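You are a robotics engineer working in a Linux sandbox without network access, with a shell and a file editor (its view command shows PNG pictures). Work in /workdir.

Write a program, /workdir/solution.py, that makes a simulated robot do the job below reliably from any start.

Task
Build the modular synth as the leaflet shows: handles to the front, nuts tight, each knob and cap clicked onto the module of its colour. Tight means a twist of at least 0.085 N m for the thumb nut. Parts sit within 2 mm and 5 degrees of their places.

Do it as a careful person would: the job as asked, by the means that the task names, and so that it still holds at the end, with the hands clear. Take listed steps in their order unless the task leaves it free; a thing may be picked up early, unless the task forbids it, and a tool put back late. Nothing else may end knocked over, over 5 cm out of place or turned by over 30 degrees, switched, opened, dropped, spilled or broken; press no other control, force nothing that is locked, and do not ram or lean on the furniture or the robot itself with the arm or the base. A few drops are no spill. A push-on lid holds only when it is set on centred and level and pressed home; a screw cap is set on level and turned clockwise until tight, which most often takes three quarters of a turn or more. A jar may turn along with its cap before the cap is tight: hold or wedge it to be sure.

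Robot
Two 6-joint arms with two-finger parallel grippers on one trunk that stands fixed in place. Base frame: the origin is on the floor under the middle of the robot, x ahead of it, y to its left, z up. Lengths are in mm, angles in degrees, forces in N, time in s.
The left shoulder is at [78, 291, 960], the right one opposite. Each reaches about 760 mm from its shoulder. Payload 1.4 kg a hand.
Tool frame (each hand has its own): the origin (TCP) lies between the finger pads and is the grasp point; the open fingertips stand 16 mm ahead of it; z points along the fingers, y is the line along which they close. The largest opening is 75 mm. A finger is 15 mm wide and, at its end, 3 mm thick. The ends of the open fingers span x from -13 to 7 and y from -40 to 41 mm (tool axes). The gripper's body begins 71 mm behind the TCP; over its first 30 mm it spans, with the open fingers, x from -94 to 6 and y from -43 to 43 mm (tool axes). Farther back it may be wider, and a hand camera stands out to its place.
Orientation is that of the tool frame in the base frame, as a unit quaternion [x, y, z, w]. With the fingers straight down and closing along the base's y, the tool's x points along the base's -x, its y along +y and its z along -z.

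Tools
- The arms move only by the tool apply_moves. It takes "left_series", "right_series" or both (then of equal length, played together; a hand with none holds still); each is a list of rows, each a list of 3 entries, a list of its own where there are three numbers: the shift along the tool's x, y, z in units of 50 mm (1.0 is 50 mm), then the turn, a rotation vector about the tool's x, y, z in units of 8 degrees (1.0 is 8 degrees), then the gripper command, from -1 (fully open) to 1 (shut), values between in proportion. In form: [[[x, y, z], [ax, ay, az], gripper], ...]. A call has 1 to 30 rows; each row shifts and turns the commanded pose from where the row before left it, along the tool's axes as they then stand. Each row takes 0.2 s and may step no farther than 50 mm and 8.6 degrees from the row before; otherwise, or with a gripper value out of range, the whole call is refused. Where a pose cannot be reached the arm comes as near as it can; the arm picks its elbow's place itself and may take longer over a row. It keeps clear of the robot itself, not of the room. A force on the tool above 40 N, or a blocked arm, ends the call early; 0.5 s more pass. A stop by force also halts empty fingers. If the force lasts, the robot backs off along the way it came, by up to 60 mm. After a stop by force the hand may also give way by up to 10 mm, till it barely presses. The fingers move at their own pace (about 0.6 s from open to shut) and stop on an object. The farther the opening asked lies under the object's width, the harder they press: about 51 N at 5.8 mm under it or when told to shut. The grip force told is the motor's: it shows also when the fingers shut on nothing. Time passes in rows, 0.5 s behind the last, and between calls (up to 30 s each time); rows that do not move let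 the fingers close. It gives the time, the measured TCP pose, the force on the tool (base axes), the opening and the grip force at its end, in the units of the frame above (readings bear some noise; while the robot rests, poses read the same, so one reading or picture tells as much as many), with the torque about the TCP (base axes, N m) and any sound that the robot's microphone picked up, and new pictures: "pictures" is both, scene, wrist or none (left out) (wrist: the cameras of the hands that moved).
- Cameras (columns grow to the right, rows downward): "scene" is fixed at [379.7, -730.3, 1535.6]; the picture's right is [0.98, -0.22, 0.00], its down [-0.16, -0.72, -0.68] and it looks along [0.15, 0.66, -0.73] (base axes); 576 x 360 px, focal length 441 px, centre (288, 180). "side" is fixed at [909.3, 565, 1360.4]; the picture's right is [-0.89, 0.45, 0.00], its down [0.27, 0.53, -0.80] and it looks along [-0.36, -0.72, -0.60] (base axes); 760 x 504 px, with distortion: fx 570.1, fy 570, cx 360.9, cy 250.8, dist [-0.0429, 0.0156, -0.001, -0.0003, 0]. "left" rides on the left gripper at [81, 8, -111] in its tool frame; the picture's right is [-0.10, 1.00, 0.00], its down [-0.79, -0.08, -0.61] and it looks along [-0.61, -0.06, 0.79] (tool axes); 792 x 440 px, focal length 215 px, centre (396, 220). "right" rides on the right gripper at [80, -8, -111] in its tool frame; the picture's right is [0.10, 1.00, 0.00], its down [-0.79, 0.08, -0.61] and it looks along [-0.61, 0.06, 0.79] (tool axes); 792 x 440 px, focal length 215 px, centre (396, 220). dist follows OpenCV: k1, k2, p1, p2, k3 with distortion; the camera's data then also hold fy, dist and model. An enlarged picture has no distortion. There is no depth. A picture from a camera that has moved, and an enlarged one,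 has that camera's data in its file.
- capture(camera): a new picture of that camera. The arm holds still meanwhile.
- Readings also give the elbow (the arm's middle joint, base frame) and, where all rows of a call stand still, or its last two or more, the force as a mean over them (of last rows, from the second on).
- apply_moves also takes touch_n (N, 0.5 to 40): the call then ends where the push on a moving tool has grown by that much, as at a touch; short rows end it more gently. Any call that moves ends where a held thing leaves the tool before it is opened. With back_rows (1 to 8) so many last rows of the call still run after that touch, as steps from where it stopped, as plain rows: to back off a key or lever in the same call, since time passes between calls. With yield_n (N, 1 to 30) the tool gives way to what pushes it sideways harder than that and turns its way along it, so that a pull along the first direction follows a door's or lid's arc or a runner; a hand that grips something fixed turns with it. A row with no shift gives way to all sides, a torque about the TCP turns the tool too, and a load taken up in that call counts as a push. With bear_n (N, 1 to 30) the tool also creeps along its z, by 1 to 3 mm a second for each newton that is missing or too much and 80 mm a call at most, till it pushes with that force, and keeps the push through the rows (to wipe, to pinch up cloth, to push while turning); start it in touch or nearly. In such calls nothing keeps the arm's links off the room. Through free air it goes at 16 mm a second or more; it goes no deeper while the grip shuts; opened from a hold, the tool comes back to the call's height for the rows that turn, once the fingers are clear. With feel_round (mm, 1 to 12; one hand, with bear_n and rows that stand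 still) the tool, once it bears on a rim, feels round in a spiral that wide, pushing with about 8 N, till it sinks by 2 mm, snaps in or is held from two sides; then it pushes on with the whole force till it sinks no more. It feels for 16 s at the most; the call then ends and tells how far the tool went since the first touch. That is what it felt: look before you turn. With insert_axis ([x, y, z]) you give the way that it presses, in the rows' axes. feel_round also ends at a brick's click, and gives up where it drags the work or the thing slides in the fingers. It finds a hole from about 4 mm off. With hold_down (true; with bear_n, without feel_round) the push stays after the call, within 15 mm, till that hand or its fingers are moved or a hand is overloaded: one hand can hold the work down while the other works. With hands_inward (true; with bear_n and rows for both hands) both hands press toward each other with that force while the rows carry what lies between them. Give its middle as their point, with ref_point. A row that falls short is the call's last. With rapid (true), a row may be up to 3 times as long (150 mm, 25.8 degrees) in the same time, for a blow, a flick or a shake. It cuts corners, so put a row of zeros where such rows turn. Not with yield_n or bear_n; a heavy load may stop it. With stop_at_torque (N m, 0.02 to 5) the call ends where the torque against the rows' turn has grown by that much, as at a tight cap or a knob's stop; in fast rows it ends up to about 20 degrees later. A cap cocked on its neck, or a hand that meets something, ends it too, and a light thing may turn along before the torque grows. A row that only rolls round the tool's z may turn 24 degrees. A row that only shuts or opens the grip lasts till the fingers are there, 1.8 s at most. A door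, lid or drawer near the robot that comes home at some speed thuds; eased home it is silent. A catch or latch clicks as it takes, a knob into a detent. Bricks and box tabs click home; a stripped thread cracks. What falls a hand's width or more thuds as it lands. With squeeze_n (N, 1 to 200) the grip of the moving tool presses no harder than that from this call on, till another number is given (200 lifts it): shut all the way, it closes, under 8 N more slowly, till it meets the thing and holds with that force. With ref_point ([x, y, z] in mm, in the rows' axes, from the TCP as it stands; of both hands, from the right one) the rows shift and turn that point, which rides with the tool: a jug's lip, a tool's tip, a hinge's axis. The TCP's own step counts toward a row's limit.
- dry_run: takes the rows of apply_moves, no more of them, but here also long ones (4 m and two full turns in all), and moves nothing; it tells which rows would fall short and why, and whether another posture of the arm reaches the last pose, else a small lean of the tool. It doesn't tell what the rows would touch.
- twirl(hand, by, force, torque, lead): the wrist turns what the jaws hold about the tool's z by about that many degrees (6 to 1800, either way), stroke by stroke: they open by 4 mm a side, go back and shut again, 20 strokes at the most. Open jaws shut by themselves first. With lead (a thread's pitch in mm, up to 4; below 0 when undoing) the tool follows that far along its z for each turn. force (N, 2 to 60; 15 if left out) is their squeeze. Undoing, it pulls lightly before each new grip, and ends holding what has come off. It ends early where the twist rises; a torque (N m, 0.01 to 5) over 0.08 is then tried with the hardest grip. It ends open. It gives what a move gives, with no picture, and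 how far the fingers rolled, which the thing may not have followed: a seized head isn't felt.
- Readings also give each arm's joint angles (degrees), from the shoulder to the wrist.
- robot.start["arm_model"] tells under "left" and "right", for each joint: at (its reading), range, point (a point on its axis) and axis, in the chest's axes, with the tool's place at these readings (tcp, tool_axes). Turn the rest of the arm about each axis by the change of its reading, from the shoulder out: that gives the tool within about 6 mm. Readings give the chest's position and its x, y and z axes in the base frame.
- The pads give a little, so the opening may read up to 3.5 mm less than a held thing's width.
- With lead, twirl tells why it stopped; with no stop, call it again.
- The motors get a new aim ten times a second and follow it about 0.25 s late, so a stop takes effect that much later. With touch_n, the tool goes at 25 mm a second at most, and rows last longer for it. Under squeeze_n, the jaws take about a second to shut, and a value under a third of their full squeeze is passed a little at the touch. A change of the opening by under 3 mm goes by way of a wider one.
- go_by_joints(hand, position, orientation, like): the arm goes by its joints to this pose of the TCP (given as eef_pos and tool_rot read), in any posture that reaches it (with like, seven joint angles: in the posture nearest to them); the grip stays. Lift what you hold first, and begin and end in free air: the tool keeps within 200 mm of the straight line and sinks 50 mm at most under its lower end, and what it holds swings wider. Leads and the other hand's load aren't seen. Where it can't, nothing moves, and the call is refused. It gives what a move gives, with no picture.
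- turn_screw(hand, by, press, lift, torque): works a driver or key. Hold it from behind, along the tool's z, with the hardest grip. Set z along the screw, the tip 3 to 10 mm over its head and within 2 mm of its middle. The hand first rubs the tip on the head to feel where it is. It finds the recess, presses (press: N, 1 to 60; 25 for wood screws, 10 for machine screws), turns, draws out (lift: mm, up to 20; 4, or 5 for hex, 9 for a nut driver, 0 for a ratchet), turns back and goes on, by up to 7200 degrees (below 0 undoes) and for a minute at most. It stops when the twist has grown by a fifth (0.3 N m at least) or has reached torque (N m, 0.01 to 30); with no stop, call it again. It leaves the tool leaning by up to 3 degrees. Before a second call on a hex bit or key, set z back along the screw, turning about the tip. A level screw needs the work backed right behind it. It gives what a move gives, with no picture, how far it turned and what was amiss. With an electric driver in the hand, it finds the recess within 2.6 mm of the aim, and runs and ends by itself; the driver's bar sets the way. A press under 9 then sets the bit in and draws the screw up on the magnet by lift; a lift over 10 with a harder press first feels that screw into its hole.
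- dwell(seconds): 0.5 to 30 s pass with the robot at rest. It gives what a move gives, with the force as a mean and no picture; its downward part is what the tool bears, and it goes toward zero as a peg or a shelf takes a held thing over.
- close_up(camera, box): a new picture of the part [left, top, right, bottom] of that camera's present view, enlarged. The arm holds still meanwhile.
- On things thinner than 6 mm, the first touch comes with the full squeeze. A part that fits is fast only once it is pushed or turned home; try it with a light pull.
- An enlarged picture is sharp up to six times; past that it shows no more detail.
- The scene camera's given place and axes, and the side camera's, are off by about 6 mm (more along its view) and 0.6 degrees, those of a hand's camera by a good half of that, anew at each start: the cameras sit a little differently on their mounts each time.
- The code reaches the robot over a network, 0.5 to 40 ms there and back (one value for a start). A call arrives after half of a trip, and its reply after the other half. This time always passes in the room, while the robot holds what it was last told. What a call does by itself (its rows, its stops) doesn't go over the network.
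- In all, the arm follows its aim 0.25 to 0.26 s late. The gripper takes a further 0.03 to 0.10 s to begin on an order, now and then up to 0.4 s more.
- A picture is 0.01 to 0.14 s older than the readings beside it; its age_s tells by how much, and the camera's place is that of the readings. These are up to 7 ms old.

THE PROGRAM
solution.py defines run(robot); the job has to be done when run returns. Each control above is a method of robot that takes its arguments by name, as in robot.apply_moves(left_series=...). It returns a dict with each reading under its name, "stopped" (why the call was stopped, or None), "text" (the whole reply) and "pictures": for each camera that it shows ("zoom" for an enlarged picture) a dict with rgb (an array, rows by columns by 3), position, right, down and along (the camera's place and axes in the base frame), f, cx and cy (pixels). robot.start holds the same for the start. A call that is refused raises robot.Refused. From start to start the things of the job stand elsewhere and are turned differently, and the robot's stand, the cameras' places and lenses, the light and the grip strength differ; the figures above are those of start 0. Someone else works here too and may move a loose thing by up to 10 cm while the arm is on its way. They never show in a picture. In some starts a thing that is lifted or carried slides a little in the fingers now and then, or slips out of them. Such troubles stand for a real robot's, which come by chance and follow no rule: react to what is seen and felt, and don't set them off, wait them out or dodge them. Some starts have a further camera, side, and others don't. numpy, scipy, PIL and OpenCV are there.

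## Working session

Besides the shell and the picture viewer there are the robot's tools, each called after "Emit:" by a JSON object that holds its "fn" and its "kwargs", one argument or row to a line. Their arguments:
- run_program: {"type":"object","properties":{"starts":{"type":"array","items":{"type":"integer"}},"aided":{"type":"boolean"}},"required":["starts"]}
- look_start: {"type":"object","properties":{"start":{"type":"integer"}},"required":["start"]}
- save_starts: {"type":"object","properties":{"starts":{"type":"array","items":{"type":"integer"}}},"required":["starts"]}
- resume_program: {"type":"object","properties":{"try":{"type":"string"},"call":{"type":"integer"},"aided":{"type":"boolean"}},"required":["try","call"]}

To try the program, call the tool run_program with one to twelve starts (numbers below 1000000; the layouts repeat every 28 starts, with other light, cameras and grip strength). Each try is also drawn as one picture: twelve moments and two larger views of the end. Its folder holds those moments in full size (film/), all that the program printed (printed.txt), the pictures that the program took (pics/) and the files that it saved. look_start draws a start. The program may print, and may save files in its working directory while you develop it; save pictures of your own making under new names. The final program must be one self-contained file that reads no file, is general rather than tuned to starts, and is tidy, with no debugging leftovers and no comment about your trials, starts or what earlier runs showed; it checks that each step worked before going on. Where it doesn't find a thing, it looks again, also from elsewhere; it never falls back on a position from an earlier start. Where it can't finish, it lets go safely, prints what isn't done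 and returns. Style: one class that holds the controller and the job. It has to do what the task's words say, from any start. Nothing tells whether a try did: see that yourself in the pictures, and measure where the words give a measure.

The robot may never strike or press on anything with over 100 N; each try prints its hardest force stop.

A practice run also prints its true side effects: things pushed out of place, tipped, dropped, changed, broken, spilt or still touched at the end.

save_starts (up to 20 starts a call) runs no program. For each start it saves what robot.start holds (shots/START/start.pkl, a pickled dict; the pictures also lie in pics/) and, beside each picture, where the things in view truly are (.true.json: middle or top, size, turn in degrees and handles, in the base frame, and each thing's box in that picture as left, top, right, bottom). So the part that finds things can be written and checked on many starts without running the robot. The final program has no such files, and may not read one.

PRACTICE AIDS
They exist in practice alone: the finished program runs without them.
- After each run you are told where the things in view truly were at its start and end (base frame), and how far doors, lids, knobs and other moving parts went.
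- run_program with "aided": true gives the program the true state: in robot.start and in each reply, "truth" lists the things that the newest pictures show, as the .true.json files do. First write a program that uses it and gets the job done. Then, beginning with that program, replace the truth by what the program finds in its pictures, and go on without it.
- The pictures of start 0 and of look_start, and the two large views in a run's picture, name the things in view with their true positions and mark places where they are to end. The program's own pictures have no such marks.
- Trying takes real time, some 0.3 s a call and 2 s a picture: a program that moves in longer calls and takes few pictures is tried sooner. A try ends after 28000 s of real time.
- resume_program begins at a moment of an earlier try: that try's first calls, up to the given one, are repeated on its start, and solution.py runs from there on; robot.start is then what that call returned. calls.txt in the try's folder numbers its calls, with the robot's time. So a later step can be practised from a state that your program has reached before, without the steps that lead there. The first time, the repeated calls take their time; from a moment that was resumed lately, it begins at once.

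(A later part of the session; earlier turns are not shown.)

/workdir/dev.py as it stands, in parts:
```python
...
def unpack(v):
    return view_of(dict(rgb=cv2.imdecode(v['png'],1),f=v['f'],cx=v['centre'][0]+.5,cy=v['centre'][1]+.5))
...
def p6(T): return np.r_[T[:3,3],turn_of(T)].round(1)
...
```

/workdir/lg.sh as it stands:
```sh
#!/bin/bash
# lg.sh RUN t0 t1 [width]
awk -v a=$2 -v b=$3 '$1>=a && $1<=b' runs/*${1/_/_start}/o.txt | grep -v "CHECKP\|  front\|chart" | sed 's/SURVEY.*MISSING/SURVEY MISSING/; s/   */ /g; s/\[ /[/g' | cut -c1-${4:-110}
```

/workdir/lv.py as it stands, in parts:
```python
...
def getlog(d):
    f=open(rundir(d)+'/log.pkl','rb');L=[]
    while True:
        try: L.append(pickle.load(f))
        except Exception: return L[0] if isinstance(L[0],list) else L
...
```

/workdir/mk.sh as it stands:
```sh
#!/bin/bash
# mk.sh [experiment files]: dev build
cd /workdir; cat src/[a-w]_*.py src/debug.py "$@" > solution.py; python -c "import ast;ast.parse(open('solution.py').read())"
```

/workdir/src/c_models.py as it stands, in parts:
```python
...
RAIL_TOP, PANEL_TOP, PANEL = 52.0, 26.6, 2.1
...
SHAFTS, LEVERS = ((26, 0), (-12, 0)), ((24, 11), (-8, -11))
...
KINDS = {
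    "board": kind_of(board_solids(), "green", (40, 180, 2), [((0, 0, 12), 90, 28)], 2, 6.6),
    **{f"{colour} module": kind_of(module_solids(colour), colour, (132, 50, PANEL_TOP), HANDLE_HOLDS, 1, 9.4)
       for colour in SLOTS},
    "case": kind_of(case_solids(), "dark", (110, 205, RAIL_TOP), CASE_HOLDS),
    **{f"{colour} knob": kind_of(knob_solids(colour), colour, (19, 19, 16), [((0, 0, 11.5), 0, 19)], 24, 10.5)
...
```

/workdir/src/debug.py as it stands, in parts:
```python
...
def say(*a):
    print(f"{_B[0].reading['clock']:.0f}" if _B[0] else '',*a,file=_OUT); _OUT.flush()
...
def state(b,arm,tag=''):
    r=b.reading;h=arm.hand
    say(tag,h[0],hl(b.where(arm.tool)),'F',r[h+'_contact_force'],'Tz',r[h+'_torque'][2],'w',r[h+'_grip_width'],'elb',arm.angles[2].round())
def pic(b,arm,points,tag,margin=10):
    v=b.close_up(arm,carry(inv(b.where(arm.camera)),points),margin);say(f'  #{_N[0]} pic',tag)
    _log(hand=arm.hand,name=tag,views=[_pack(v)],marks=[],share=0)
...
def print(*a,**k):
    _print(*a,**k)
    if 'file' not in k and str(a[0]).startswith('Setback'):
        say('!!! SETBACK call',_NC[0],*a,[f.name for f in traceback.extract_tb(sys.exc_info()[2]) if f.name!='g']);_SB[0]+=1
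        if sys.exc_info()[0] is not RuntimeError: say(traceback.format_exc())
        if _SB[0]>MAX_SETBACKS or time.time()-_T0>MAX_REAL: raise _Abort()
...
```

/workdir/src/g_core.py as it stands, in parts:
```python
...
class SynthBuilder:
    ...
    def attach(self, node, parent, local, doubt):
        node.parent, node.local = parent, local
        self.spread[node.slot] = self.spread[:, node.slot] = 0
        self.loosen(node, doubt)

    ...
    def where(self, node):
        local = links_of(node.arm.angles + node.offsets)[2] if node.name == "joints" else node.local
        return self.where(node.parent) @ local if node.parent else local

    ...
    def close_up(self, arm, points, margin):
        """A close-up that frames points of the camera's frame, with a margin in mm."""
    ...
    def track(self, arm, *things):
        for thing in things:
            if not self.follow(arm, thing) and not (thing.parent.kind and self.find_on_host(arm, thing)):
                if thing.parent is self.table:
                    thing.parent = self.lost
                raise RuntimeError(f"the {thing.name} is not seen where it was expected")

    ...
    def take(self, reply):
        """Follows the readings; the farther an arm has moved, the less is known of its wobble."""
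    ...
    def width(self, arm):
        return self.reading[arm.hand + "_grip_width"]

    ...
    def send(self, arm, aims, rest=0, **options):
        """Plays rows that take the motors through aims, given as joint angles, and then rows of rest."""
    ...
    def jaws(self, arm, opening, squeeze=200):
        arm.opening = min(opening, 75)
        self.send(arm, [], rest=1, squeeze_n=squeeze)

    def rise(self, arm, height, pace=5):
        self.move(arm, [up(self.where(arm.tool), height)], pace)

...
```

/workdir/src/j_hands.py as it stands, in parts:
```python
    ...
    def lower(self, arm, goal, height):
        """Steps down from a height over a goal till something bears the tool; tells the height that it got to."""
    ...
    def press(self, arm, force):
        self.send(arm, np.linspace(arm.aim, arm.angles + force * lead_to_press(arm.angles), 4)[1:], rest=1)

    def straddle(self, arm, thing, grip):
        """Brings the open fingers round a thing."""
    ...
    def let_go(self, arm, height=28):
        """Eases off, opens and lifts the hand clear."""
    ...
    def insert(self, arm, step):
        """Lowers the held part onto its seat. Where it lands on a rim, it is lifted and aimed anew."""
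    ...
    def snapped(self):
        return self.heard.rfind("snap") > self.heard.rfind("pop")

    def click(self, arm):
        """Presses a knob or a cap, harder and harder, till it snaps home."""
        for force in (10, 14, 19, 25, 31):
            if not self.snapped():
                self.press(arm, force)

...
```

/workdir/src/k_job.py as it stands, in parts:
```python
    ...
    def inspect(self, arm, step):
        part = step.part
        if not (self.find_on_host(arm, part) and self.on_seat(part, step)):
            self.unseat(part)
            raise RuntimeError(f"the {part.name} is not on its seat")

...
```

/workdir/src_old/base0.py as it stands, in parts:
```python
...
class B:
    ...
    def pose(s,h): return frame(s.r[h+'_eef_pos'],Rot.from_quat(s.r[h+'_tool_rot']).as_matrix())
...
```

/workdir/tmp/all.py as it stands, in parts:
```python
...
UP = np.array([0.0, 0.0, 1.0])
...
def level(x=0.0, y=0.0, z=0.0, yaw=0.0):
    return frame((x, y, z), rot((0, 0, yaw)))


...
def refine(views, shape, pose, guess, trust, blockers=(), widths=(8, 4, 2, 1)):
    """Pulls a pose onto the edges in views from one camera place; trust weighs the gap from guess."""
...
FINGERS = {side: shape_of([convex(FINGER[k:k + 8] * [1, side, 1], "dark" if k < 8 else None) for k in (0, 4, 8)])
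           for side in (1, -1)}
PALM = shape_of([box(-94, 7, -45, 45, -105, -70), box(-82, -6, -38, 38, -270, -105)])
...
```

```bash
cd /workdir && python ov.py 029_56 && ./lg.sh 029_56 1480 1640 130
```

```text
##### 029_56x55
  57 survey missing []
57 CASE: 28.4 [636.9 -66.4 -5.8] -> [454 -40 -5.8] ('right', '[-33 -109 53] h-0 <board r h113 l12 e58> v-1.8e108 <nut l h-30 l12 e101> v0.6e106 <case r h-6 l24 e52>x
164 board: <board r h-75 l12 e108> v-1.5e70[0.7 -0.2][0.4 -0.5][0.4 0 ]
203 red: <red l h-1 l12 e75> v-0.4e83[0.6 0.7][0.5 0 ]
251 blue: <blue r h4 l20 e45>xx v1.0e90[0.7 2 ][1.1 1.2][1.1 0 ]
299 yellow: <yellow l h5 l20 e50> v-0.8e73[0.8 0.2][0.5 -0 ]
347 white: <white r h-4 l24 e49> v-1.2e112[0.7 -0.1][0.7 -0 ][0.7 0 ]
392 nut: <nut l h-30 l20 e117> v4.3e55[0.2 4.3] Sl8l28:[0.5 4.4] 10 11 4 6 4 10 6 8 1 7 10 7 6 8 8 8 11 11 5 8 7 -14T-0.1 LT0.23/2[0.1:2 -1.6:15 -4.5:25 -5.6:5 -0.5:-6][0.5 0.3]
623 nut: <nut r h-0 l12 e64> v3.4e66[0.4 4 ] Sr11l12:[0.5 4.1] 12 6 7 6 8 6 5 6 5 1 5 6 3 21 LT0.21/6[-5.1:9 -8.2:13 -10.8:21 -13.5:21 -16.5:28 -17.6:6 -2.3:-4][0.3 0 ]
812 nut: <nut l h0 l24 e106> v3.2e54[0.5 4.1] Sr8l28:[0.4 4.7] 8 4 9 9 7 6 5 9 9 5 3 9 6 10 9 6 8 7 8 3 11 -21T0.7 LT0.23/2[0.5:10 -1.4:22 -4.3:26 -5.5:6 -0.8:-6][0.5 0.6]
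1059 nut: <nut l h-15 l32 e114>x v5.3e61[2.1 6.8] v2.3e60[0.3 3.9] Sr10l20:[0.4 4.4] 5 5 7 6 6 7 6 6 9 7 5 8 7 7 8 17 LT0.22/5[-2.0:15 -4.6:21 -7.9:22 -10.6:18 -13.7:25 -14.8:9 -1.5:-4][0.5 0 ]
1285 red knob: <red r h15 l24 e121> SNAP v-0.6e60
1322 red knob: <red r h-30 l24 e40> SNAP v-0.3e72
1359 blue knob: <blue r h-0 l16 e101> SNAP v-0.4e58
1389 blue knob: <blue l h-15 l12 e106> SNAP v-1.1e61
1432 yellow knob: <yellow r h-0 l12 e82> SNAP v0.3e68
1471 yellow knob: <yellow l h-30 l20 e92> SNAP v-0.6e65
1509 cap: <cap r h10 l12 e60> v1.0e76[0.2 1.8] p10 p14 p19 p25 p31[0.9 1.4]
  !!! 1560 c1346 the cap hasnt clicked [ mount insist]
  1569 survey missing []
1569 cap: p7 p10 p14 p19 p25 p31[0.9 1.3]
  !!! 1591 c1377 the cap hasnt clicked [ mount insist]
  1601 survey missing []
1601 cap: p7 p10 p14 p19 p25 p31[0.9 1.3]
  !!! 1626 c1412 the cap hasnt clicked [ mount insist]
  1636 survey missing []
1636 cap: p7 p10 p14 p19 p25 p31[0.9 1.2]
  !!! 1659 c1445 the cap hasnt clicked [ mount insist]
  1668 survey missing []
1668 cap: p7 p10 p14 p19 p25 p31[0.8 1.2]
  !!! 1691 c1476 the cap hasnt clicked [ mount insist]
  1700 survey missing []
1700 cap: p7 p10 p14 p19 p25 p31[0.8 1.2]
  !!! 1723 c1507 the cap hasnt clicked [ mount insist]
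  1733 survey missing []
1733 cap: p7 p10 p14 p19 p25 p31[0.8 1.2]
  !!! 1758 c1542 the cap hasnt clicked [ mount insist]
1770 END calls 1547 real 2168
1482 #467 l yellow knob sh 0.98 n 203 sur 0.8 d [0.2 1.4 0.4 0.2 -0.1 -0.1]
1484 #468 l yellow knob sh 0.98 n 213 sur 0.5 d [-0.3 0.4 -0. 0.1 -0. -0.1]
1485 #469 l yellow knob sh 0.97 n 216 sur 1.1 d [-0.1 -0.7 -0.3 -0.4 0.3 -0. ]
1486 grasped yellow knob l [498. 119. 757.] h-30 l20 F [-5.1, 1.2, 2.7] Tz 0.04 w 18.0 elb 92.0
1486 in hand [0.2 1.2 -0.2 0. -0.2 0.1]
1488 #470 l yellow knob sh 0.96 n 69 sur 1.3 d [1.1 1. -0.1 1.3 -0.7 0. ]
1491 #471 l case sh 0.73 n 4368 sur 2.1 d [2.2 0.9 0.6 -0.3 0.1 0.2]
1491 #472 l yellow knob sh 0.96 n 69 sur 0.5 d [0.1 -0.2 -0.1 0. 0.1 0. ]
1491 #473 l red module sh 0.99 n 1369 sur 0.5 d [-0.3 0.1 0.5 0. 0. -0. ]
1491 #474 l blue module sh 0.77 n 998 sur 4.2 d [-1.9 -0.2 2.6 -1.7 0.5 0.1]
1491 #475 l white module sh 0.79 n 553 sur 0.6 d [-0.2 0.3 0.2 0.1 -0.1 -0.1]
1491 #476 l yellow module sh 0.92 n 557 sur 0.4 d [-0.3 0.1 0.3 0.1 -0. -0. ]
1495 #477 l case sh 0.90 n 5449 sur 3.7 d [-2.1 -1. -1.3 0.1 0.1 -0.3]
1497 #478 l case sh 0.89 n 5379 sur 1.6 d [-0.6 -0.9 0.1 0. 0. -0.1]
1499 #479 l case sh 0.90 n 5305 sur 0.7 d [0.1 -0.3 -0.4 -0.1 -0.1 -0. ]
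1499 #480 l yellow knob sh 0.96 n 69 sur 0.3 d [0.2 -0.2 -0.2 -0. 0. 0. ]
1503 HEARD snap
1504 lowered -0.6 [-0.2 0.3] l [439. -67. 813.] h-41 l20 F [-5.1, 5.3, 7.6] Tz 0.03 w 18.0 elb 65.0
1509 === MOUNT cap [24. 11.]
1509 PLAN cap [569. 284.] 4.7 left [565. 283. 756.] h17 l32 rest None
1509 PLAN cap [548. -225.] 0.1 right [547. -225. 757.] h10 l12 rest None
1522 #481 r cap sh 0.98 n 173 sur 0.9 d [0.2 -0.3 -0.5 -0.2 0.6 0.2]
1523 #482 r cap sh 0.98 n 188 sur 0.9 d [0.1 -0.1 -0.5 -0.3 0.6 0.1]
1524 #483 r cap sh 0.98 n 186 sur 0.8 d [0.1 -0.1 -0.1 -0.1 0.6 0.1]
1526 #484 r cap sh 0.97 n 197 sur 0.8 d [0.1 0.4 -0.4 -0. 0.5 0. ]
1527 #485 r cap sh 0.98 n 195 sur 1.8 d [0.5 0.1 1.1 0. 0.2 -0. ]
1528 #486 r cap sh 0.98 n 196 sur 1.9 d [-0.8 0.4 -0.8 0. 0.5 0.1]
1529 #487 r cap sh 0.98 n 195 sur 1.5 d [0.8 0.1 0.5 -0. 0.3 0. ]
1530 grasped cap r [546. -225. 756.] h10 l12 F [-2.0, -1.0, -0.9] Tz -0.02 w 12.2 elb 60.0
1530 in hand [-0.9 0.4 -0.9 0.1 0.1 -0.3]
1531 #488 r cap sh 0.97 n 115 sur 1.2 d [-0.3 0.5 -0. -0.5 1.7 -0. ]
1535 #489 r case sh 0.85 n 6063 sur 0.7 d [0. 0.6 0.3 -0.1 -0. 0.1]
1535 #490 r cap sh 0.98 n 119 sur 0.4 d [-0.2 -0. 0.3 -0.2 0.1 -0.1]
1535 #491 r red module sh 0.96 n 1098 sur 0.8 d [-0.1 -0.5 0.5 0.3 -0.1 0. ]
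1535 #492 r blue module sh 0.89 n 1342 sur 0.5 d [-0. -0. -0.1 0.2 0.1 -0. ]
1535 #493 r yellow module sh 0.93 n 1307 sur 1.6 d [0.1 -0.1 -0.1 -0.2 -0.4 -0.1]
1535 #494 r white module sh 0.94 n 1661 sur 0.9 d [0.2 -0.2 -0. -0.2 -0.2 -0. ]
1540 #495 r case sh 0.87 n 6149 sur 1.9 d [-0.7 0.4 -1.1 -0. 0.1 0.2]
1542 #496 r case sh 0.89 n 6233 sur 0.6 d [0.2 0. -0.2 -0. 0.1 0. ]
1542 #497 r cap sh 0.93 n 120 sur 3.4 d [-1.7 0.2 2.3 -0. -3.3 0.4]
1547 lowered 1.0 [-0.2 -0.2] r [469. -115. 812.] h-11 l11 F [2.3, 0.7, 9.0] Tz 0.03 w 12.2 elb 76.0
1547 #498 r case sh 0.87 n 6131 sur 1.5 d [-0.1 -0.2 -1.4 -0. 0.1 -0. ]
1547 #499 r cap sh 0.97 n 120 sur 1.7 d [-0.2 0.1 -0.3 0.3 1.8 -0.1]
1547 misfit [0.2 1.8]
1550 press (10,) r [468. -115. 812.] h-11 l11 F [2.2, 0.7, 8.9] Tz -0.01 w 12.2 elb 76.0
1552 press (14,) r [468. -115. 811.] h-11 l11 F [-5.3, -2.5, 11.3] Tz 0.03 w 12.2 elb 77.0
1553 press (19,) r [468. -115. 811.] h-11 l11 F [1.0, 0.8, 17.4] Tz -0.03 w 12.2 elb 77.0
1554 press (25,) r [468. -115. 811.] h-11 l11 F [-3.0, -1.3, 20.2] Tz 0.0 w 12.2 elb 77.0
1556 press (31,) r [466. -116. 809.] h-11 l11 F [-0.3, 0.0, 25.1] Tz 0.02 w 12.2 elb 77.0
1560 #500 r case sh 0.88 n 6353 sur 0.7 d [0.3 0.4 0.6 0.1 -0. 0. ]
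1560 #501 r cap sh 0.96 n 174 sur 1.0 d [-1. -0.1 -0.2 0.3 -0.1 0.4]
1560 misfit [0.9 1.4]
1560 !!! SETBACK call 1346 Setback: the cap hasn't clicked. ['attempt', 'mount', 'insist']
1569 #502 wide right
1569 #503 r case sh 0.90 n 5726 sur 0.7 d [0.5 0.1 0.4 -0. -0.3 -0.1]
1569 SURVEY MISSING [] z 738.2
1569 === MOUNT cap [24. 11.]
1569 PLAN cap [468. -114.] 0.1 right [468. -114. 815.] h-10 l11 rest None
1574 #505 r cap sh 0.94 n 162 sur 1.1 d [-1.1 1.2 -0.8 0.3 0.1 0.1]
1576 #506 r cap sh 0.95 n 179 sur 1.0 d [0.8 -0.4 -0.1 -0. 0.2 0.3]
1577 #507 r cap sh 0.96 n 191 sur 0.4 d [0.2 0. -0.3 0.3 -0.1 0. ]
1580 press (7,) r [467. -114. 814.] h-10 l11 F [3.4, 1.2, 5.8] Tz -0.07 w 11.8 elb 77.0
1581 press (10,) r [467. -114. 814.] h-10 l11 F [-3.1, -2.1, 7.0] Tz -0.04 w 11.8 elb 77.0
1582 press (14,) r [467. -114. 813.] h-10 l11 F [-0.7, -0.9, 8.7] Tz -0.05 w 11.8 elb 77.0
1584 press (19,) r [467. -114. 813.] h-10 l11 F [2.0, 0.2, 15.2] Tz -0.09 w 11.8 elb 77.0
1585 press (25,) r [467. -114. 812.] h-10 l11 F [-3.2, -3.3, 18.6] Tz -0.05 w 11.8 elb 76.0
1586 press (31,) r [466. -114. 811.] h-10 l11 F [-1.2, -0.7, 25.1] Tz -0.05 w 11.8 elb 77.0
1591 #508 r case sh 0.87 n 6265 sur 0.8 d [0.4 0.2 0.3 0.1 0.1 0.1]
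1591 #509 r cap sh 0.97 n 175 sur 0.6 d [-0.2 -0.1 0. -0. -0. -0.1]
1591 misfit [0.9 1.3]
1591 !!! SETBACK call 1377 Setback: the cap hasn't clicked. ['attempt', 'mount', 'insist']
1601 #510 wide right
1601 #511 r case sh 0.90 n 5674 sur 0.8 d [1.1 -2.1 0. -0.2 -0.2 -0.2]
1601 SURVEY MISSING [] z 738.2
1601 === MOUNT cap [24. 11.]
1601 PLAN cap [468. -114.] 0.1 right [468. -114. 815.] h-10 l11 rest None
1607 #513 r cap sh 0.96 n 167 sur 1.2 d [-1.1 1.7 -0.5 0.2 0.1 -0.1]
1609 #514 r cap sh 0.98 n 183 sur 0.7 d [0.7 -0. -0.5 0. 0.3 0.2]
1610 #515 r cap sh 0.95 n 188 sur 1.1 d [0.3 -0.8 -0.2 0.1 0.1 0.2]
1611 #516 r cap sh 0.95 n 189 sur 0.6 d [0.1 -0.3 -0. 0.2 0.1 0.2]
1612 #517 r cap sh 0.95 n 190 sur 0.7 d [-0. -0. 0.5 0.2 -0. -0. ]
1615 press (7,) r [467. -113. 815.] h-10 l11 F [-1.7, 0.2, 4.2] Tz -0.07 w 12.0 elb 76.0
1616 press (10,) r [467. -113. 814.] h-10 l11 F [-4.8, -2.1, 5.7] Tz 0.03 w 12.0 elb 76.0
1617 press (14,) r [467. -113. 814.] h-10 l11 F [3.3, 1.5, 10.7] Tz -0.03 w 12.0 elb 76.0
1619 press (19,) r [467. -113. 813.] h-10 l11 F [-1.0, -0.6, 16.3] Tz -0.05 w 12.0 elb 76.0
1620 press (25,) r [467. -114. 813.] h-10 l11 F [1.0, 0.6, 19.7] Tz -0.09 w 12.0 elb 77.0
1621 press (31,) r [466. -114. 812.] h-10 l11 F [1.2, -0.4, 23.0] Tz 0.0 w 12.0 elb 77.0
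1626 #518 r case sh 0.87 n 6272 sur 0.8 d [-0. 0.4 0.6 0.1 0.2 -0.1]
1626 #519 r cap sh 0.98 n 175 sur 0.3 d [-0.1 -0. 0.2 -0.1 -0.1 -0.1]
1626 misfit [0.9 1.3]
1626 !!! SETBACK call 1412 Setback: the cap hasn't clicked. ['attempt', 'mount', 'insist']
1636 #520 wide right
1636 #521 r case sh 0.89 n 5661 sur 0.5 d [0.5 -1.2 0. -0.1 -0.1 -0.2]
1636 SURVEY MISSING [] z 738.2
1636 === MOUNT cap [24. 11.]
1636 PLAN cap [468. -113.] 0.1 right [467. -113. 815.] h-10 l11 rest None
```

```bash
cd /workdir && python lv.py 029_56 3 0.6 488 490 497 499 501r 515r
```

```text
(no output)
```

View /workdir/tmp/a.png

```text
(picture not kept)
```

```bash
cd /workdir && for r in 029_57 029_58 029_59 029_60 029_61 028_40 028_41; do python ov.py $r | grep -E "###|knob:|cap:|!!!" | cut -c1-170; done
```

```text
##### 029_57x71
  !!! 316 c391 the yellow module is not seen where it was expected [ mount fetch pick grasp straddle track]x
1378 red knob: <red l h-15 l24 e51> SNAP v-0.8e92
1414 red knob: <red l h-30 l28 e50> SNAP v-0.3e108
1445 blue knob: <blue l h15 l12 e62> SNAP v-0.9e58
1477 blue knob: <blue r h15 l32 e93> v8.2e52[5.4 10.4] SNAP v-1.8e56
1537 yellow knob: <yellow l h15 l20 e66> SNAP v-0.5e59
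1578 yellow knob: <yellow r h15 l28 e86> SNAP v-0.5e57
1622 cap: <cap l h10 l28 e120> v-0.4e52[0.8 1.2] SNAP p10
1672 cap: <cap r h-29 l24 e95> SNAP v-1.0e57
##### 029_58x80
1305 red knob: <red l h-60 l28 e51> SNAP v-0.2e88
1345 red knob: <red l h-45 l32 e51> SNAP v-1.0e107
1375 blue knob: <blue l h-60 l16 e76> SNAP v-0.8e59
1402 blue knob: <blue l h15 l12 e129> SNAP v-0.4e68
1434 yellow knob: <yellow l h-15 l20 e122>x SNAP v-0.7e58
1463 yellow knob: <yellow r h30 l16 e108> SNAP v-0.2e57
1513 cap: <cap r h-7 l20 e138> v0.1e63[0.2 1.4] SNAP p10
1554 cap: <cap l h-27 l20 e116> v0.7e54[0.3 1.5] SNAP p10
##### 029_59x64
  !!! 110 c149 the nut is not seen where it was expected [ place_case stow shift pick grasp straddle track]xxxxx
1193 red knob: <red r h15 l28 e116>x SNAP v-0.1e54
1225 red knob: <red r h-90 l36 e93>x SNAP v-0.9e79
1261 blue knob: <blue l h-15 l12 e128> SNAP v-0.7e72
1299 blue knob: <blue r h15 l16 e136> SNAP v-0.8e59
1344 yellow knob: <yellow l h-15 l12 e87> SNAP v-0.8e62
1383 yellow knob: <yellow r h30 l12 e82> SNAP v-0.5e73
1422 cap: <cap r h30 l12 e115> SNAP v0.4e76
1450 cap: <cap l h13 l12 e80> v-0.1e65[0.4 1.2] SNAP p10
##### 029_60x63
  !!! 73 c113 the board is not seen where it was expected [ place_case stow shift pick grasp straddle track]
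1140 red knob: <red r h-0 l16 e142> SNAP v-1.0e64
1178 red knob: <red r h-30 l12 e112> SNAP v-0.1e68
1206 blue knob: <blue r h-0 l12 e123> SNAP v-0.4e73
1235 blue knob: <blue l h-15 l12 e102> SNAP v-0.5e75
1271 yellow knob: <yellow r h0 l12 e110> SNAP v-0.4e86
1310 yellow knob: <yellow l h-30 l12 e93> SNAP v-0.6e61
1348 cap: <cap r h-100 l12 e128> v0.8e94[0.3 1.2] SNAP p10
1391 cap: <cap l h18 l23 e78>xxx v0.8e54[0.3 1.1] p10 SNAP p14
##### 029_61x56
1603 red knob: <red r h15 l32 e130> SNAP v-0.7e58
1641 red knob: <red r h-0 l24 e83> SNAP v-1.7e52
1674 blue knob: <blue r h-0 l24 e88> v10.3e58[2.9 10.7] SNAP v-0.8e60
1709 blue knob: <blue l h-15 l20 e63> SNAP v-1.3e54
1754 yellow knob: <yellow r h15 l16 e70> SNAP v-0.5e57
1797 yellow knob: <yellow r h75 l24 e89> SNAP v-1.3e87
1828 cap: <cap l h63 l12 e71> v-0.3e96 <cap r h60 l24 e44> v0.8e81[0.5 2.2] p10 SNAP p14
1916 cap: <cap r h-20 l12 e68> v-0.4e79[0.8 1 ] SNAP p10
##### 028_40x35
  !!! 479 c538 the hand doesnt get to the case [ mount _insert1 insert hover] v-0.2e75
  !!! 1110 c985 the hand doesnt get to the nut [ mount fetch pick grasp straddle hover]
1315 red knob: <red r h-0 l16 e103> SNAP v0.3e65
1357 red knob: <red r h60 l12 e98>x6
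  !!! 1374 c1193 the case is not seen where it was expected [ mount _insert1 insert track find_on_host track] v-1.1e119
1409 red knob: <red r h-0 l12 e120>x6 SNAP v-0.6e71
1457 blue knob: <blue r h-15 l12 e94> SNAP v-1.2e71
1490 blue knob: <blue l h-15 l20 e101> SNAP v-0.6e62
1528 yellow knob: <yellow r h-0 l12 e111> SNAP v-0.3e80
1573 yellow knob: <yellow r h45 l12 e54> SNAP v-1.0e93
1612 cap: <cap r h15 l20 e44> v-0.9e100[0.9 0.4] SNAP p10
1652 cap: <cap r h-41 l12 e78> v0.1e101[0.8 1 ] SNAP p10
##### 028_41x61
  !!! 1138 c954 the case is not seen where it was expected [ mount inspect find_on_host track]
1213 red knob: <red l h-60 l17 e55> SNAP v-0.3e103
1254 red knob: <red r h30 l20 e117> v10.1e58[2.9 11.6] SNAP v0.1e59
1307 blue knob: <blue l h0 l12 e108> SNAP v-1.5e86
1349 blue knob: <blue r h15 l12 e91> SNAP v-0.6e59
1384 yellow knob: <yellow l h0 l12 e106> SNAP v-0.9e73
1424 yellow knob: <yellow r h30 l12 e104> SNAP v-0.8e70
1472 cap: <cap r h-3 l12 e116> v0.9e65[0.6 1.1] p10 SNAP p14
1511 cap: <cap l h-5 l16 e120> v0.4e59[0.2 1.4] SNAP p10
```

```bash
cd /workdir && cat dev.py; cat tmp/calls.py; python tmp/calls.py 029_56 1541 1560; sed -n 1325,1340p runs/029_start56/calls.txt | cut -c1-200
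```

```text
import zlib,pickle,sys,glob,json,time,os
sys.path.insert(0,'/workdir')
from lv import sheet,label,getlog,rundir
if os.path.exists('/workdir/tmp/a.png'): os.remove('/workdir/tmp/a.png')
open('/workdir/tmp/all.py','w').write(''.join(open(f).read() for f in sorted(glob.glob('/workdir/src/[a-w]_*.py'))))
exec(compile(open('/workdir/tmp/all.py').read(),'/workdir/tmp/all.py','exec'))
np.set_printoptions(precision=2,suppress=True,linewidth=200)
def draw(view,fit,im=None,k=1):
    if im is None: im=cv2.resize(view.rgb,None,fx=k,fy=k,interpolation=cv2.INTER_CUBIC)
    for v,line,off,hit in fit.marks:
        if v is not view: continue
        P=(pixels(view,carry(fit.pose,line.points))+.5)*k-.5
        for p,h in zip(P,hit): cv2.circle(im,tuple(int(round(a*16)) for a in p),12,(0,255,0) if h else (255,0,255),-1,cv2.LINE_AA,4)
    return im
def unpack(v):
    return view_of(dict(rgb=cv2.imdecode(v['png'],1),f=v['f'],cx=v['centre'][0]+.5,cy=v['centre'][1]+.5))
def blockers_of(e):
    B=inv(e['cam']);T=B@e['tool']
    return [(PALM,T,.8)]+[(FINGERS[s],T@level(y=s*e['width']/2),.8) for s in (1,-1)]+[(KINDS[n].shape,B@P,-.3) for n,P in e['others']]
def ck(run,n=None):
    fs=sorted(glob.glob(rundir(run)+'/ck*.pkl'),key=lambda f:int(f.split('ck')[-1][:-4]))
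    b=SynthBuilder.__new__(SynthBuilder);b.__dict__.update(pickle.loads(zlib.decompress(open(fs[0] if n is None else rundir(run)+f'/ck{n}.pkl','rb').read())))
    for t in b.kit: t.kind=[KINDS[t.name],*TIPPED.get(t.name,[])][getattr(t,"ki",0)];t.shape=t.kind.shape
    return b
def p6(T): return np.r_[T[:3,3],turn_of(T)].round(1)
def hl(T): return f"{T[:3,3].round()} h{np.degrees(np.arctan2(-T[0,1],T[1,1])):.0f} l{-np.degrees(np.arcsin(np.clip(T[2,0],-1,1))):.0f}"
def truth_of(s):
    seen={}
    for f in glob.glob(f'/workdir/shots/{s}/**/*.true.json',recursive=True):
        for t in json.load(open(f))['things']: seen[(t['name'],tuple(t['centre']))]=t
    return list(seen.values())
def scene_of(e):
    P=e['cam']@e['guess'];B=inv(e['cam']);T=B@e['tool'];parts=[];bl=[(PALM,T,.8)]+[(FINGERS[s],T@level(y=s*e['width']/2),.8) for s in (1,-1)]
    for n,Q in e['others']:
        seats=[s for nn,h,s in LEAFLET if nn==n and h=='case']
        loc=inv(P)@Q;K=KINDS[n]
        held=min(norm((Q@g.pose)[:3,3]-e['tool'][:3,3]) for g in K.grips)<9 and e['width']<K.grips[0].width+2
        if e['name']=='case' and not K.small and seats and norm(loc[:3,3]-seats[0][:3,3])<3: parts.append((K.shape,loc))
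        elif norm(Q[:3,3]-P[:3,3])<60+K.shape.size+KINDS[e['name']].shape.size: bl.append((K.shape,B@Q,2.5 if held else -.3))
    return joined([(KINDS[e['name']].shape,np.eye(4))]+parts),bl
exec(open('dev.py').read())
C=pickle.load(open(rundir(sys.argv[1])+'/calls.pkl','rb'))
for c in C:
    if float(sys.argv[2])<=c['t']<=float(sys.argv[3]): print(f"{c['t']:.1f}",c['hand'][0],c['tool'][:3,3].round(1),'q',c['q'].round(1),'lead',(c['aim']-c['q']).round(2),'F',c['w'][:3].round(1),c['width'])
1542.0 r [ 467.8 -113.9  825.3] q [ 23.5  43.9  78.5  50.4  -8.3 -35.7] lead [0.13 0.13 0.3  0.28 0.02 0.49] F [-0.6 -0.1  1.2] 12.2
1544.4 r [ 469.2 -114.1  820.2] q [ 23.1  46.3  75.4  52.8  -7.4 -35.3] lead [-0.24  0.44 -0.27  0.79  0.66  0.34] F [-7.1 -2.1  0.2] 12.2
1545.5 r [ 468.1 -114.5  814.7] q [ 23.   47.   75.5  52.5  -7.2 -35.3] lead [-0.16 -0.    0.45 -0.58  0.39 -0.33] F [-5.7 -1.5  1.6] 12.2
1546.3 r [ 468.5 -114.6  813.7] q [ 23.   46.7  76.2  51.7  -7.3 -35.5] lead [-0.06  0.04  0.08 -0.59 -0.08 -0.53] F [4.3 1.3 3. ] 12.2
1547.2 r [ 468.5 -114.6  812.4] q [ 23.   46.8  76.4  51.4  -7.3 -35.3] lead [ 0.01  0.65  0.06 -0.78 -0.13 -0.69] F [2.3 0.7 9. ] 12.2
1550.3 r [ 468.3 -114.5  812.3] q [ 23.   46.9  76.4  51.4  -7.3 -35.4] lead [ 0.    0.34  0.37 -0.56 -0.16 -0.05] F [2.2 0.7 8.9] 12.2
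1551.7 r [ 467.9 -114.7  811.3] q [ 23.   46.9  76.6  51.2  -7.3 -35.4] lead [ 0.    0.71  0.23 -0.52 -0.23 -0.18] F [-5.3 -2.5 11.3] 12.2
1553.0 r [ 467.8 -114.7  811.1] q [ 23.   46.9  76.6  51.2  -7.3 -35.4] lead [ 0.    0.96  0.55 -0.94 -0.31 -0.26] F [ 1.   0.8 17.4] 12.2
1554.4 r [ 467.6 -114.8  810.5] q [ 23.   46.8  76.9  50.9  -7.3 -35.4] lead [ 0.    1.33  0.51 -1.01 -0.39 -0.29] F [-3.  -1.3 20.2] 12.2
1555.7 r [ 466.2 -115.5  809.1] q [ 23.   46.7  77.4  50.7  -7.3 -35.5] lead [ 0.    1.64  0.49 -1.31 -0.46 -0.37] F [-0.3  0.  25.1] 12.2
1556.4 r [ 468.1 -114.7  812.1] q [ 23.   46.4  77.3  50.6  -7.3 -35.5] lead [0.   0.34 0.11 0.11 0.   0.  ] F [-4.7 -1.7  3.6] 12.2
1557.4 r [ 466.5 -115.1  811. ] q [ 23.   46.3  77.7  50.4  -7.2 -35.4] lead [ 0.    0.42 -0.26  0.21 -0.09 -0.03] F [0.8 0.7 1.6] 19.0
1559.1 r [ 466.2 -115.3  828.6] q [ 22.9  45.1  75.6  54.   -7.2 -35.3] lead [-0.01 -0.5  -0.    0.39 -0.11 -0.13] F [-0.4  1.8 -3.6] 19.0
1325 1542.9 s close_up
1326 1544.4 s apply_moves
1327 1545.5 s apply_moves
1328 1546.3 s apply_moves
1329 1547.2 s apply_moves
1330 1547.3 s close_up
1331 1547.3 s close_up
1332 1547.4 s close_up
1333 1548.9 s close_up
1334 1550.3 s apply_moves
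1335 1551.7 s apply_moves
1336 1553.0 s apply_moves
1337 1554.4 s apply_moves
1338 1555.7 s apply_moves
1339 1556.4 s apply_moves
1340 1557.4 s apply_moves
```

```bash
cd /workdir && cat > tmp/c1.py <<'EOF'
exec(open('dev.py').read())
K=KINDS['cap'];W=KINDS['white module'];ims=[]
for run in ['029_56','029_57','029_58','029_59','029_60','029_61']:
    L=getlog(run);n=0;last=None
    for i,e in list(enumerate(L))[::-1][:70]:
        if e['name']!='case': continue
        B=inv(e['cam']);corr=e['pose']@inv(e['guess'])
        Wp=[corr@B@Q for nn,Q in e['others'] if nn=='white module'][0]
        T=B@e['tool'];bl=[(PALM,T,.8)]+[(FINGERS[s],T@level(y=s*e['width']/2),.8) for s in (1,-1)]
        seat=level(*LEVERS[0],PANEL_TOP+2)
        if not any(nn=='cap' and norm((inv(Wp@seat)@corr@B@Q)[:3,3])<3 for nn,Q in e['others']): continue
        if last is not None and norm(last-e['cam'][:3,3])<12: continue
        last=e['cam'][:3,3]
        V=[unpack(v) for v in e['views']]
        ob=[(KINDS[nn].shape,corr@B@Q,.3) for nn,Q in e['others'] if KINDS[nn].small]
        fw=refine(V,W.shape,Wp,Wp,np.diag([1,1,1,9,9,9.]),bl+ob,(4,2,1))
        g=fw.pose@seat
        f=refine(V,K.shape,g,g,np.diag([.3,.3,.3,.3,.3,.3]),bl+[o for o in ob if norm(o[1][:3,3]-g[:3,3])>8],(6,4,2,1))
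        print(run,i,f'{fw.share:.2f} {f.share:.2f} {f.seen:.0f}',p6(inv(g)@f.pose),'view dir',(inv(g)[:3,3]/norm(g[:3,3])).round(2));n+=1
        if n>3: break
EOF
python tmp/c1.py
```

```text
029_56 553 0.88 0.89 112 [0.3 0.2 0.2 1.2 0.4 0.8] view dir [-0.59 -0.07  0.8 ]
029_56 546 0.95 0.86 177 [ 1.   0.1 -0.8  0.5  0.8 -0.1] view dir [-0.54 -0.    0.84]
029_56 543 0.88 0.86 99 [0.4 0.2 0.1 1.2 0.3 1.5] view dir [-0.6  -0.07  0.79]
029_56 538 0.94 0.85 179 [ 0.9  0.2 -0.8  0.7  0.9 -0.1] view dir [-0.53 -0.    0.85]
029_57 566 0.82 0.85 47 [ 0.   0.1  0.7 -0.5 -0.4  0.8] view dir [-0.83 -0.17  0.53]
029_57 558 0.83 0.81 69 [-0.2  0.1  0.8 -1.1 -0.4  1.5] view dir [-0.79 -0.17  0.59]
029_57 550 0.87 0.87 61 [ 1.3 -0.4  1.   0.3  0.2  0. ] view dir [-0.85  0.08  0.52]
029_58 540 0.83 0.92 62 [ 0.  -0.2  0.5 -0.1 -0.  -0.2] view dir [-0.85 -0.07  0.52]
029_58 532 0.88 0.86 118 [ 0.6 -0.   0.3  0.4  0.1 -0.1] view dir [-0.77 -0.06  0.64]
029_58 526 0.89 0.97 116 [ 0.6  0.1  1.1  0.2  0.3 -0.2] view dir [-0.78 -0.04  0.62]
029_59 512 0.85 0.88 49 [ 0.3 -0.2  0.3 -0.2  0.1 -0.3] view dir [-0.79 -0.07  0.61]
029_59 508 0.86 0.84 96 [0.6 0.4 0.2 1.  0.1 1.2] view dir [-0.75 -0.08  0.65]
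029_59 502 0.88 0.87 142 [ 0.3  0.   0.3 -0.1  0.4 -0.5] view dir [-0.7  -0.06  0.71]
029_60 481 0.81 0.59 146 [-0.5  1.2  5.7 -1.3 -3.3  3.7] view dir [-0.18  0.73  0.66]
029_60 479 0.79 0.85 213 [ 0.  -0.9 -0.3  0.2  0.2 -0.2] view dir [-0.17  0.68  0.71]
029_60 472 0.80 0.84 237 [-0.8  1.   2.2  0.8  0.4  0. ] view dir [-0.17  0.6   0.79]
029_60 464 0.82 0.94 97 [-0.5  1.   0.6  0.2 -0.1  0.1] view dir [ 0.04 -0.71  0.71]
029_61 602 0.81 0.81 17 [ 0.3 -0.2  0.3  0.   0.  -0. ] view dir [-0.78 -0.16  0.61]
029_61 600 0.56 0.65 23 [ 0.8  0.   0.9 -0.1  0.1 -0.1] view dir [-0.74 -0.15  0.65]
029_61 588 0.82 0.56 37 [-0.2  2.6  0.8 -0.5 -0.  -0.4] view dir [-0.71 -0.15  0.69]
029_61 582 0.85 0.82 90 [ 0.8 -0.1  0.9 -0.1  0.5 -0. ] view dir [-0.82 -0.05  0.57]
```

```bash
cd /workdir && cat res.py; grep CHECKP runs/029_start56/o.txt | tail -8 | head -3; cat > tmp/y7.py <<'EOF'

def tug(b,arm,part,sq):
    b.jaws(arm,0,sq);b.send(arm,[arm.angles],rest=2);state(b,arm,f'tug {sq} grip {b.reading[arm.hand+"_gripper_force"]}')
    for k in range(4):
        b.rise(arm,4,pace=3);state(b,arm,'  up')
    b.send(arm,[],rest=3);state(b,arm,'  end')
    pic(b,arm,[b.where(part)[:3,3]+10*UP],f'tug{sq}',22)
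    return b.width(arm)>part.kind.face[1]-3.5
def regrip(b,part):
    plan=b.plan(part,b.where(part),regrip=np.inf);b.straddle(plan.arm,part,plan.grip);return plan
def experiment(b):
    R=b.robot;say('START',R.start['text'][-300:],R.start.get('heard'))
    arm=b.arms[1];b.take(R.start);arm.aim=arm.angles+[0.01,0.65,0.06,-0.78,-0.13,-0.69];arm.opening=0;b.heard=''
    for k in range(4):
        if k==3: time.sleep(1.5)
        r=R.close_up(camera='right',box=[300,150,500,260]);say('CU',list(r),r['text'][-200:])
    for f in (10,14,19,25,31):
        b.press(arm,f);say(b.reading.get('heard'),b.reading['text'][:700 if f==10 else 0])
    b.let_go(arm)
    for step in (b.steps[15],b.steps[14]):
        part=step.part
        for sq in (1,2,4,7,12,25):
            plan=regrip(b,part);arm=plan.arm;T=b.where(arm.tool)
            came=tug(b,arm,part,sq);say('CAME',came)
            if came: break
            b.let_go(arm);b.inspect(arm,step)
        if came:
            b.jaws(arm,0);b.heard=''
            b.attach(part,arm.tool,inv(plan.grip.pose),[2,1,3,2,4,2]);arm.held=part;step.part=None;b.rise(arm,10);b.track(arm,part)
            b.insert(arm,step);say('HEARD SO FAR',b.heard)
            if not b.snapped():
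                came=tug(b,arm,part,2);say('UNSNAPPED CAME',came,b.heard)
                if came: b.jaws(arm,0);b.lower(arm,T,8);b.click(arm)
            b.let_go(arm)
EOF
n=$(grep CHECKP runs/029_start56/o.txt | awk '$1==1569{print $4}'); python res.py 029_56 $n placed && ./mk.sh tmp/res.py tmp/y7.py
```

```text
import sys,base64
from lv import rundir
# res.py RUN CALL [placed] -> tmp/res.py
open('/workdir/tmp/res.py','w').write(f"\nRESUME={base64.b64encode(open(rundir(sys.argv[1])+f'/ck{sys.argv[2]}.pkl','rb').read())!r}\nRESUME_CALL={sys.argv[2]}\nRESUME_PLACED={len(sys.argv)>3}\n")
1471 CHECKPOINT call 1236 real 1782
1509 CHECKPOINT call 1281 real 1830
1569 CHECKPOINT call 1356 real 1919
```

Emit:
{"fn": "resume_program", "kwargs": {
  "try": "029_start56",
  "call": 1329
}}

```text
start 56: the program ran to its end; ended at 1634 s after 106 calls; force stops 0; side effects: sy envelope cap0 is still touched; picture: runs/030_start56/film.png
truly, at the start (base frame, mm): synth case middle [627.0, -70.0, 770.0], turned -96.0 degrees; power board middle [467.0, -40.0, 747.0], turned 113.0 degrees; oscillator module middle [572.0, 205.0, 763.0], turned -91.0 degrees; filter module middle [642.0, -333.0, 763.0], turned -86.0 degrees; envelope module middle [633.0, 130.0, 763.0], turned -85.0 degrees; mixer module middle [653.0, -254.0, 763.0], turned -94.0 degrees; thumb nut middle [535.0, -284.0, 747.0], turned -139.0 degrees; thumb nut middle [505.0, 266.0, 747.0], turned -160.0 degrees; thumb nut middle [414.0, 101.0, 747.0], turned -101.0 degrees; thumb nut middle [485.0, 151.0, 747.0], turned 93.0 degrees; knob middle [417.0, -201.0, 748.0], turned -65.0 degrees; knob middle [608.0, -403.0, 748.0], turned -103.0 degrees; knob middle [460.0, -307.0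, 748.0], turned -117.0 degrees; knob middle [434.0, 179.0, 748.0], turned -80.0 degrees; knob middle [491.0, 110.0, 748.0], turned -62.0 degrees; knob middle [499.0, -284.0, 748.0], turned -94.0 degrees
truly, at the end (base frame, mm): synth case middle [449.0, -51.0, 770.0], turned -101.0 degrees; power board middle [449.0, -52.0, 758.0], turned 79.0 degrees; oscillator module middle [463.0, 23.0, 790.0], turned -101.0 degrees; filter module middle [454.0, -26.0, 790.0], turned -101.0 degrees; envelope module middle [444.0, -77.0, 790.0], turned -101.0 degrees; mixer module middle [435.0, -127.0, 790.0], turned -101.0 degrees; thumb nut middle [495.0, -138.0, 801.0], turned -146.0 degrees; thumb nut middle [514.0, -38.0, 801.0], turned 128.0 degrees; thumb nut middle [523.0, 12.0, 801.0], turned -121.0 degrees; thumb nut middle [504.0, -88.0, 801.0], turned 40.0 degrees; knob middle [488.0, 18.0, 804.0], turned -47.0 degrees; knob middle [451.0, 25.0, 804.0], turned -24.0 degrees; knob middle [479.0, -31.0, 804.0], turned -83.0 degrees; knob middle [442.0, -24.0, 804.0], turned -106.0 degrees; knob middle [432.0, -75.0, 833.0], turned -73.0 degrees; knob middle [470.0, -82.0, 804.0], turned -60.0 degrees
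1895, in experiment
    b.insert(arm,step);say('HEARD SO FAR',b.heard)
    ~~~~~~~~^^^^^^^^^^
  File "solution.py", line 1525, in insert
    self.review_modules(arm, last=host)
    ~~~~~~~~~~~~~~~~~~~^^^^^^^^^^^^^^^^
  File "solution.py", line 962, in review_modules
    fit = self.match(arm, module)
  File "solution.py", line 1772, in g
    r=f(self,*a,**k)
  File "solution.py", line 904, in match
    parts = [part for part in self.mounted(thing) if not part.kind.small]
                                                         ^^^^^^^^^
AttributeError: 'NoneType' object has no attribute 'kind'
```

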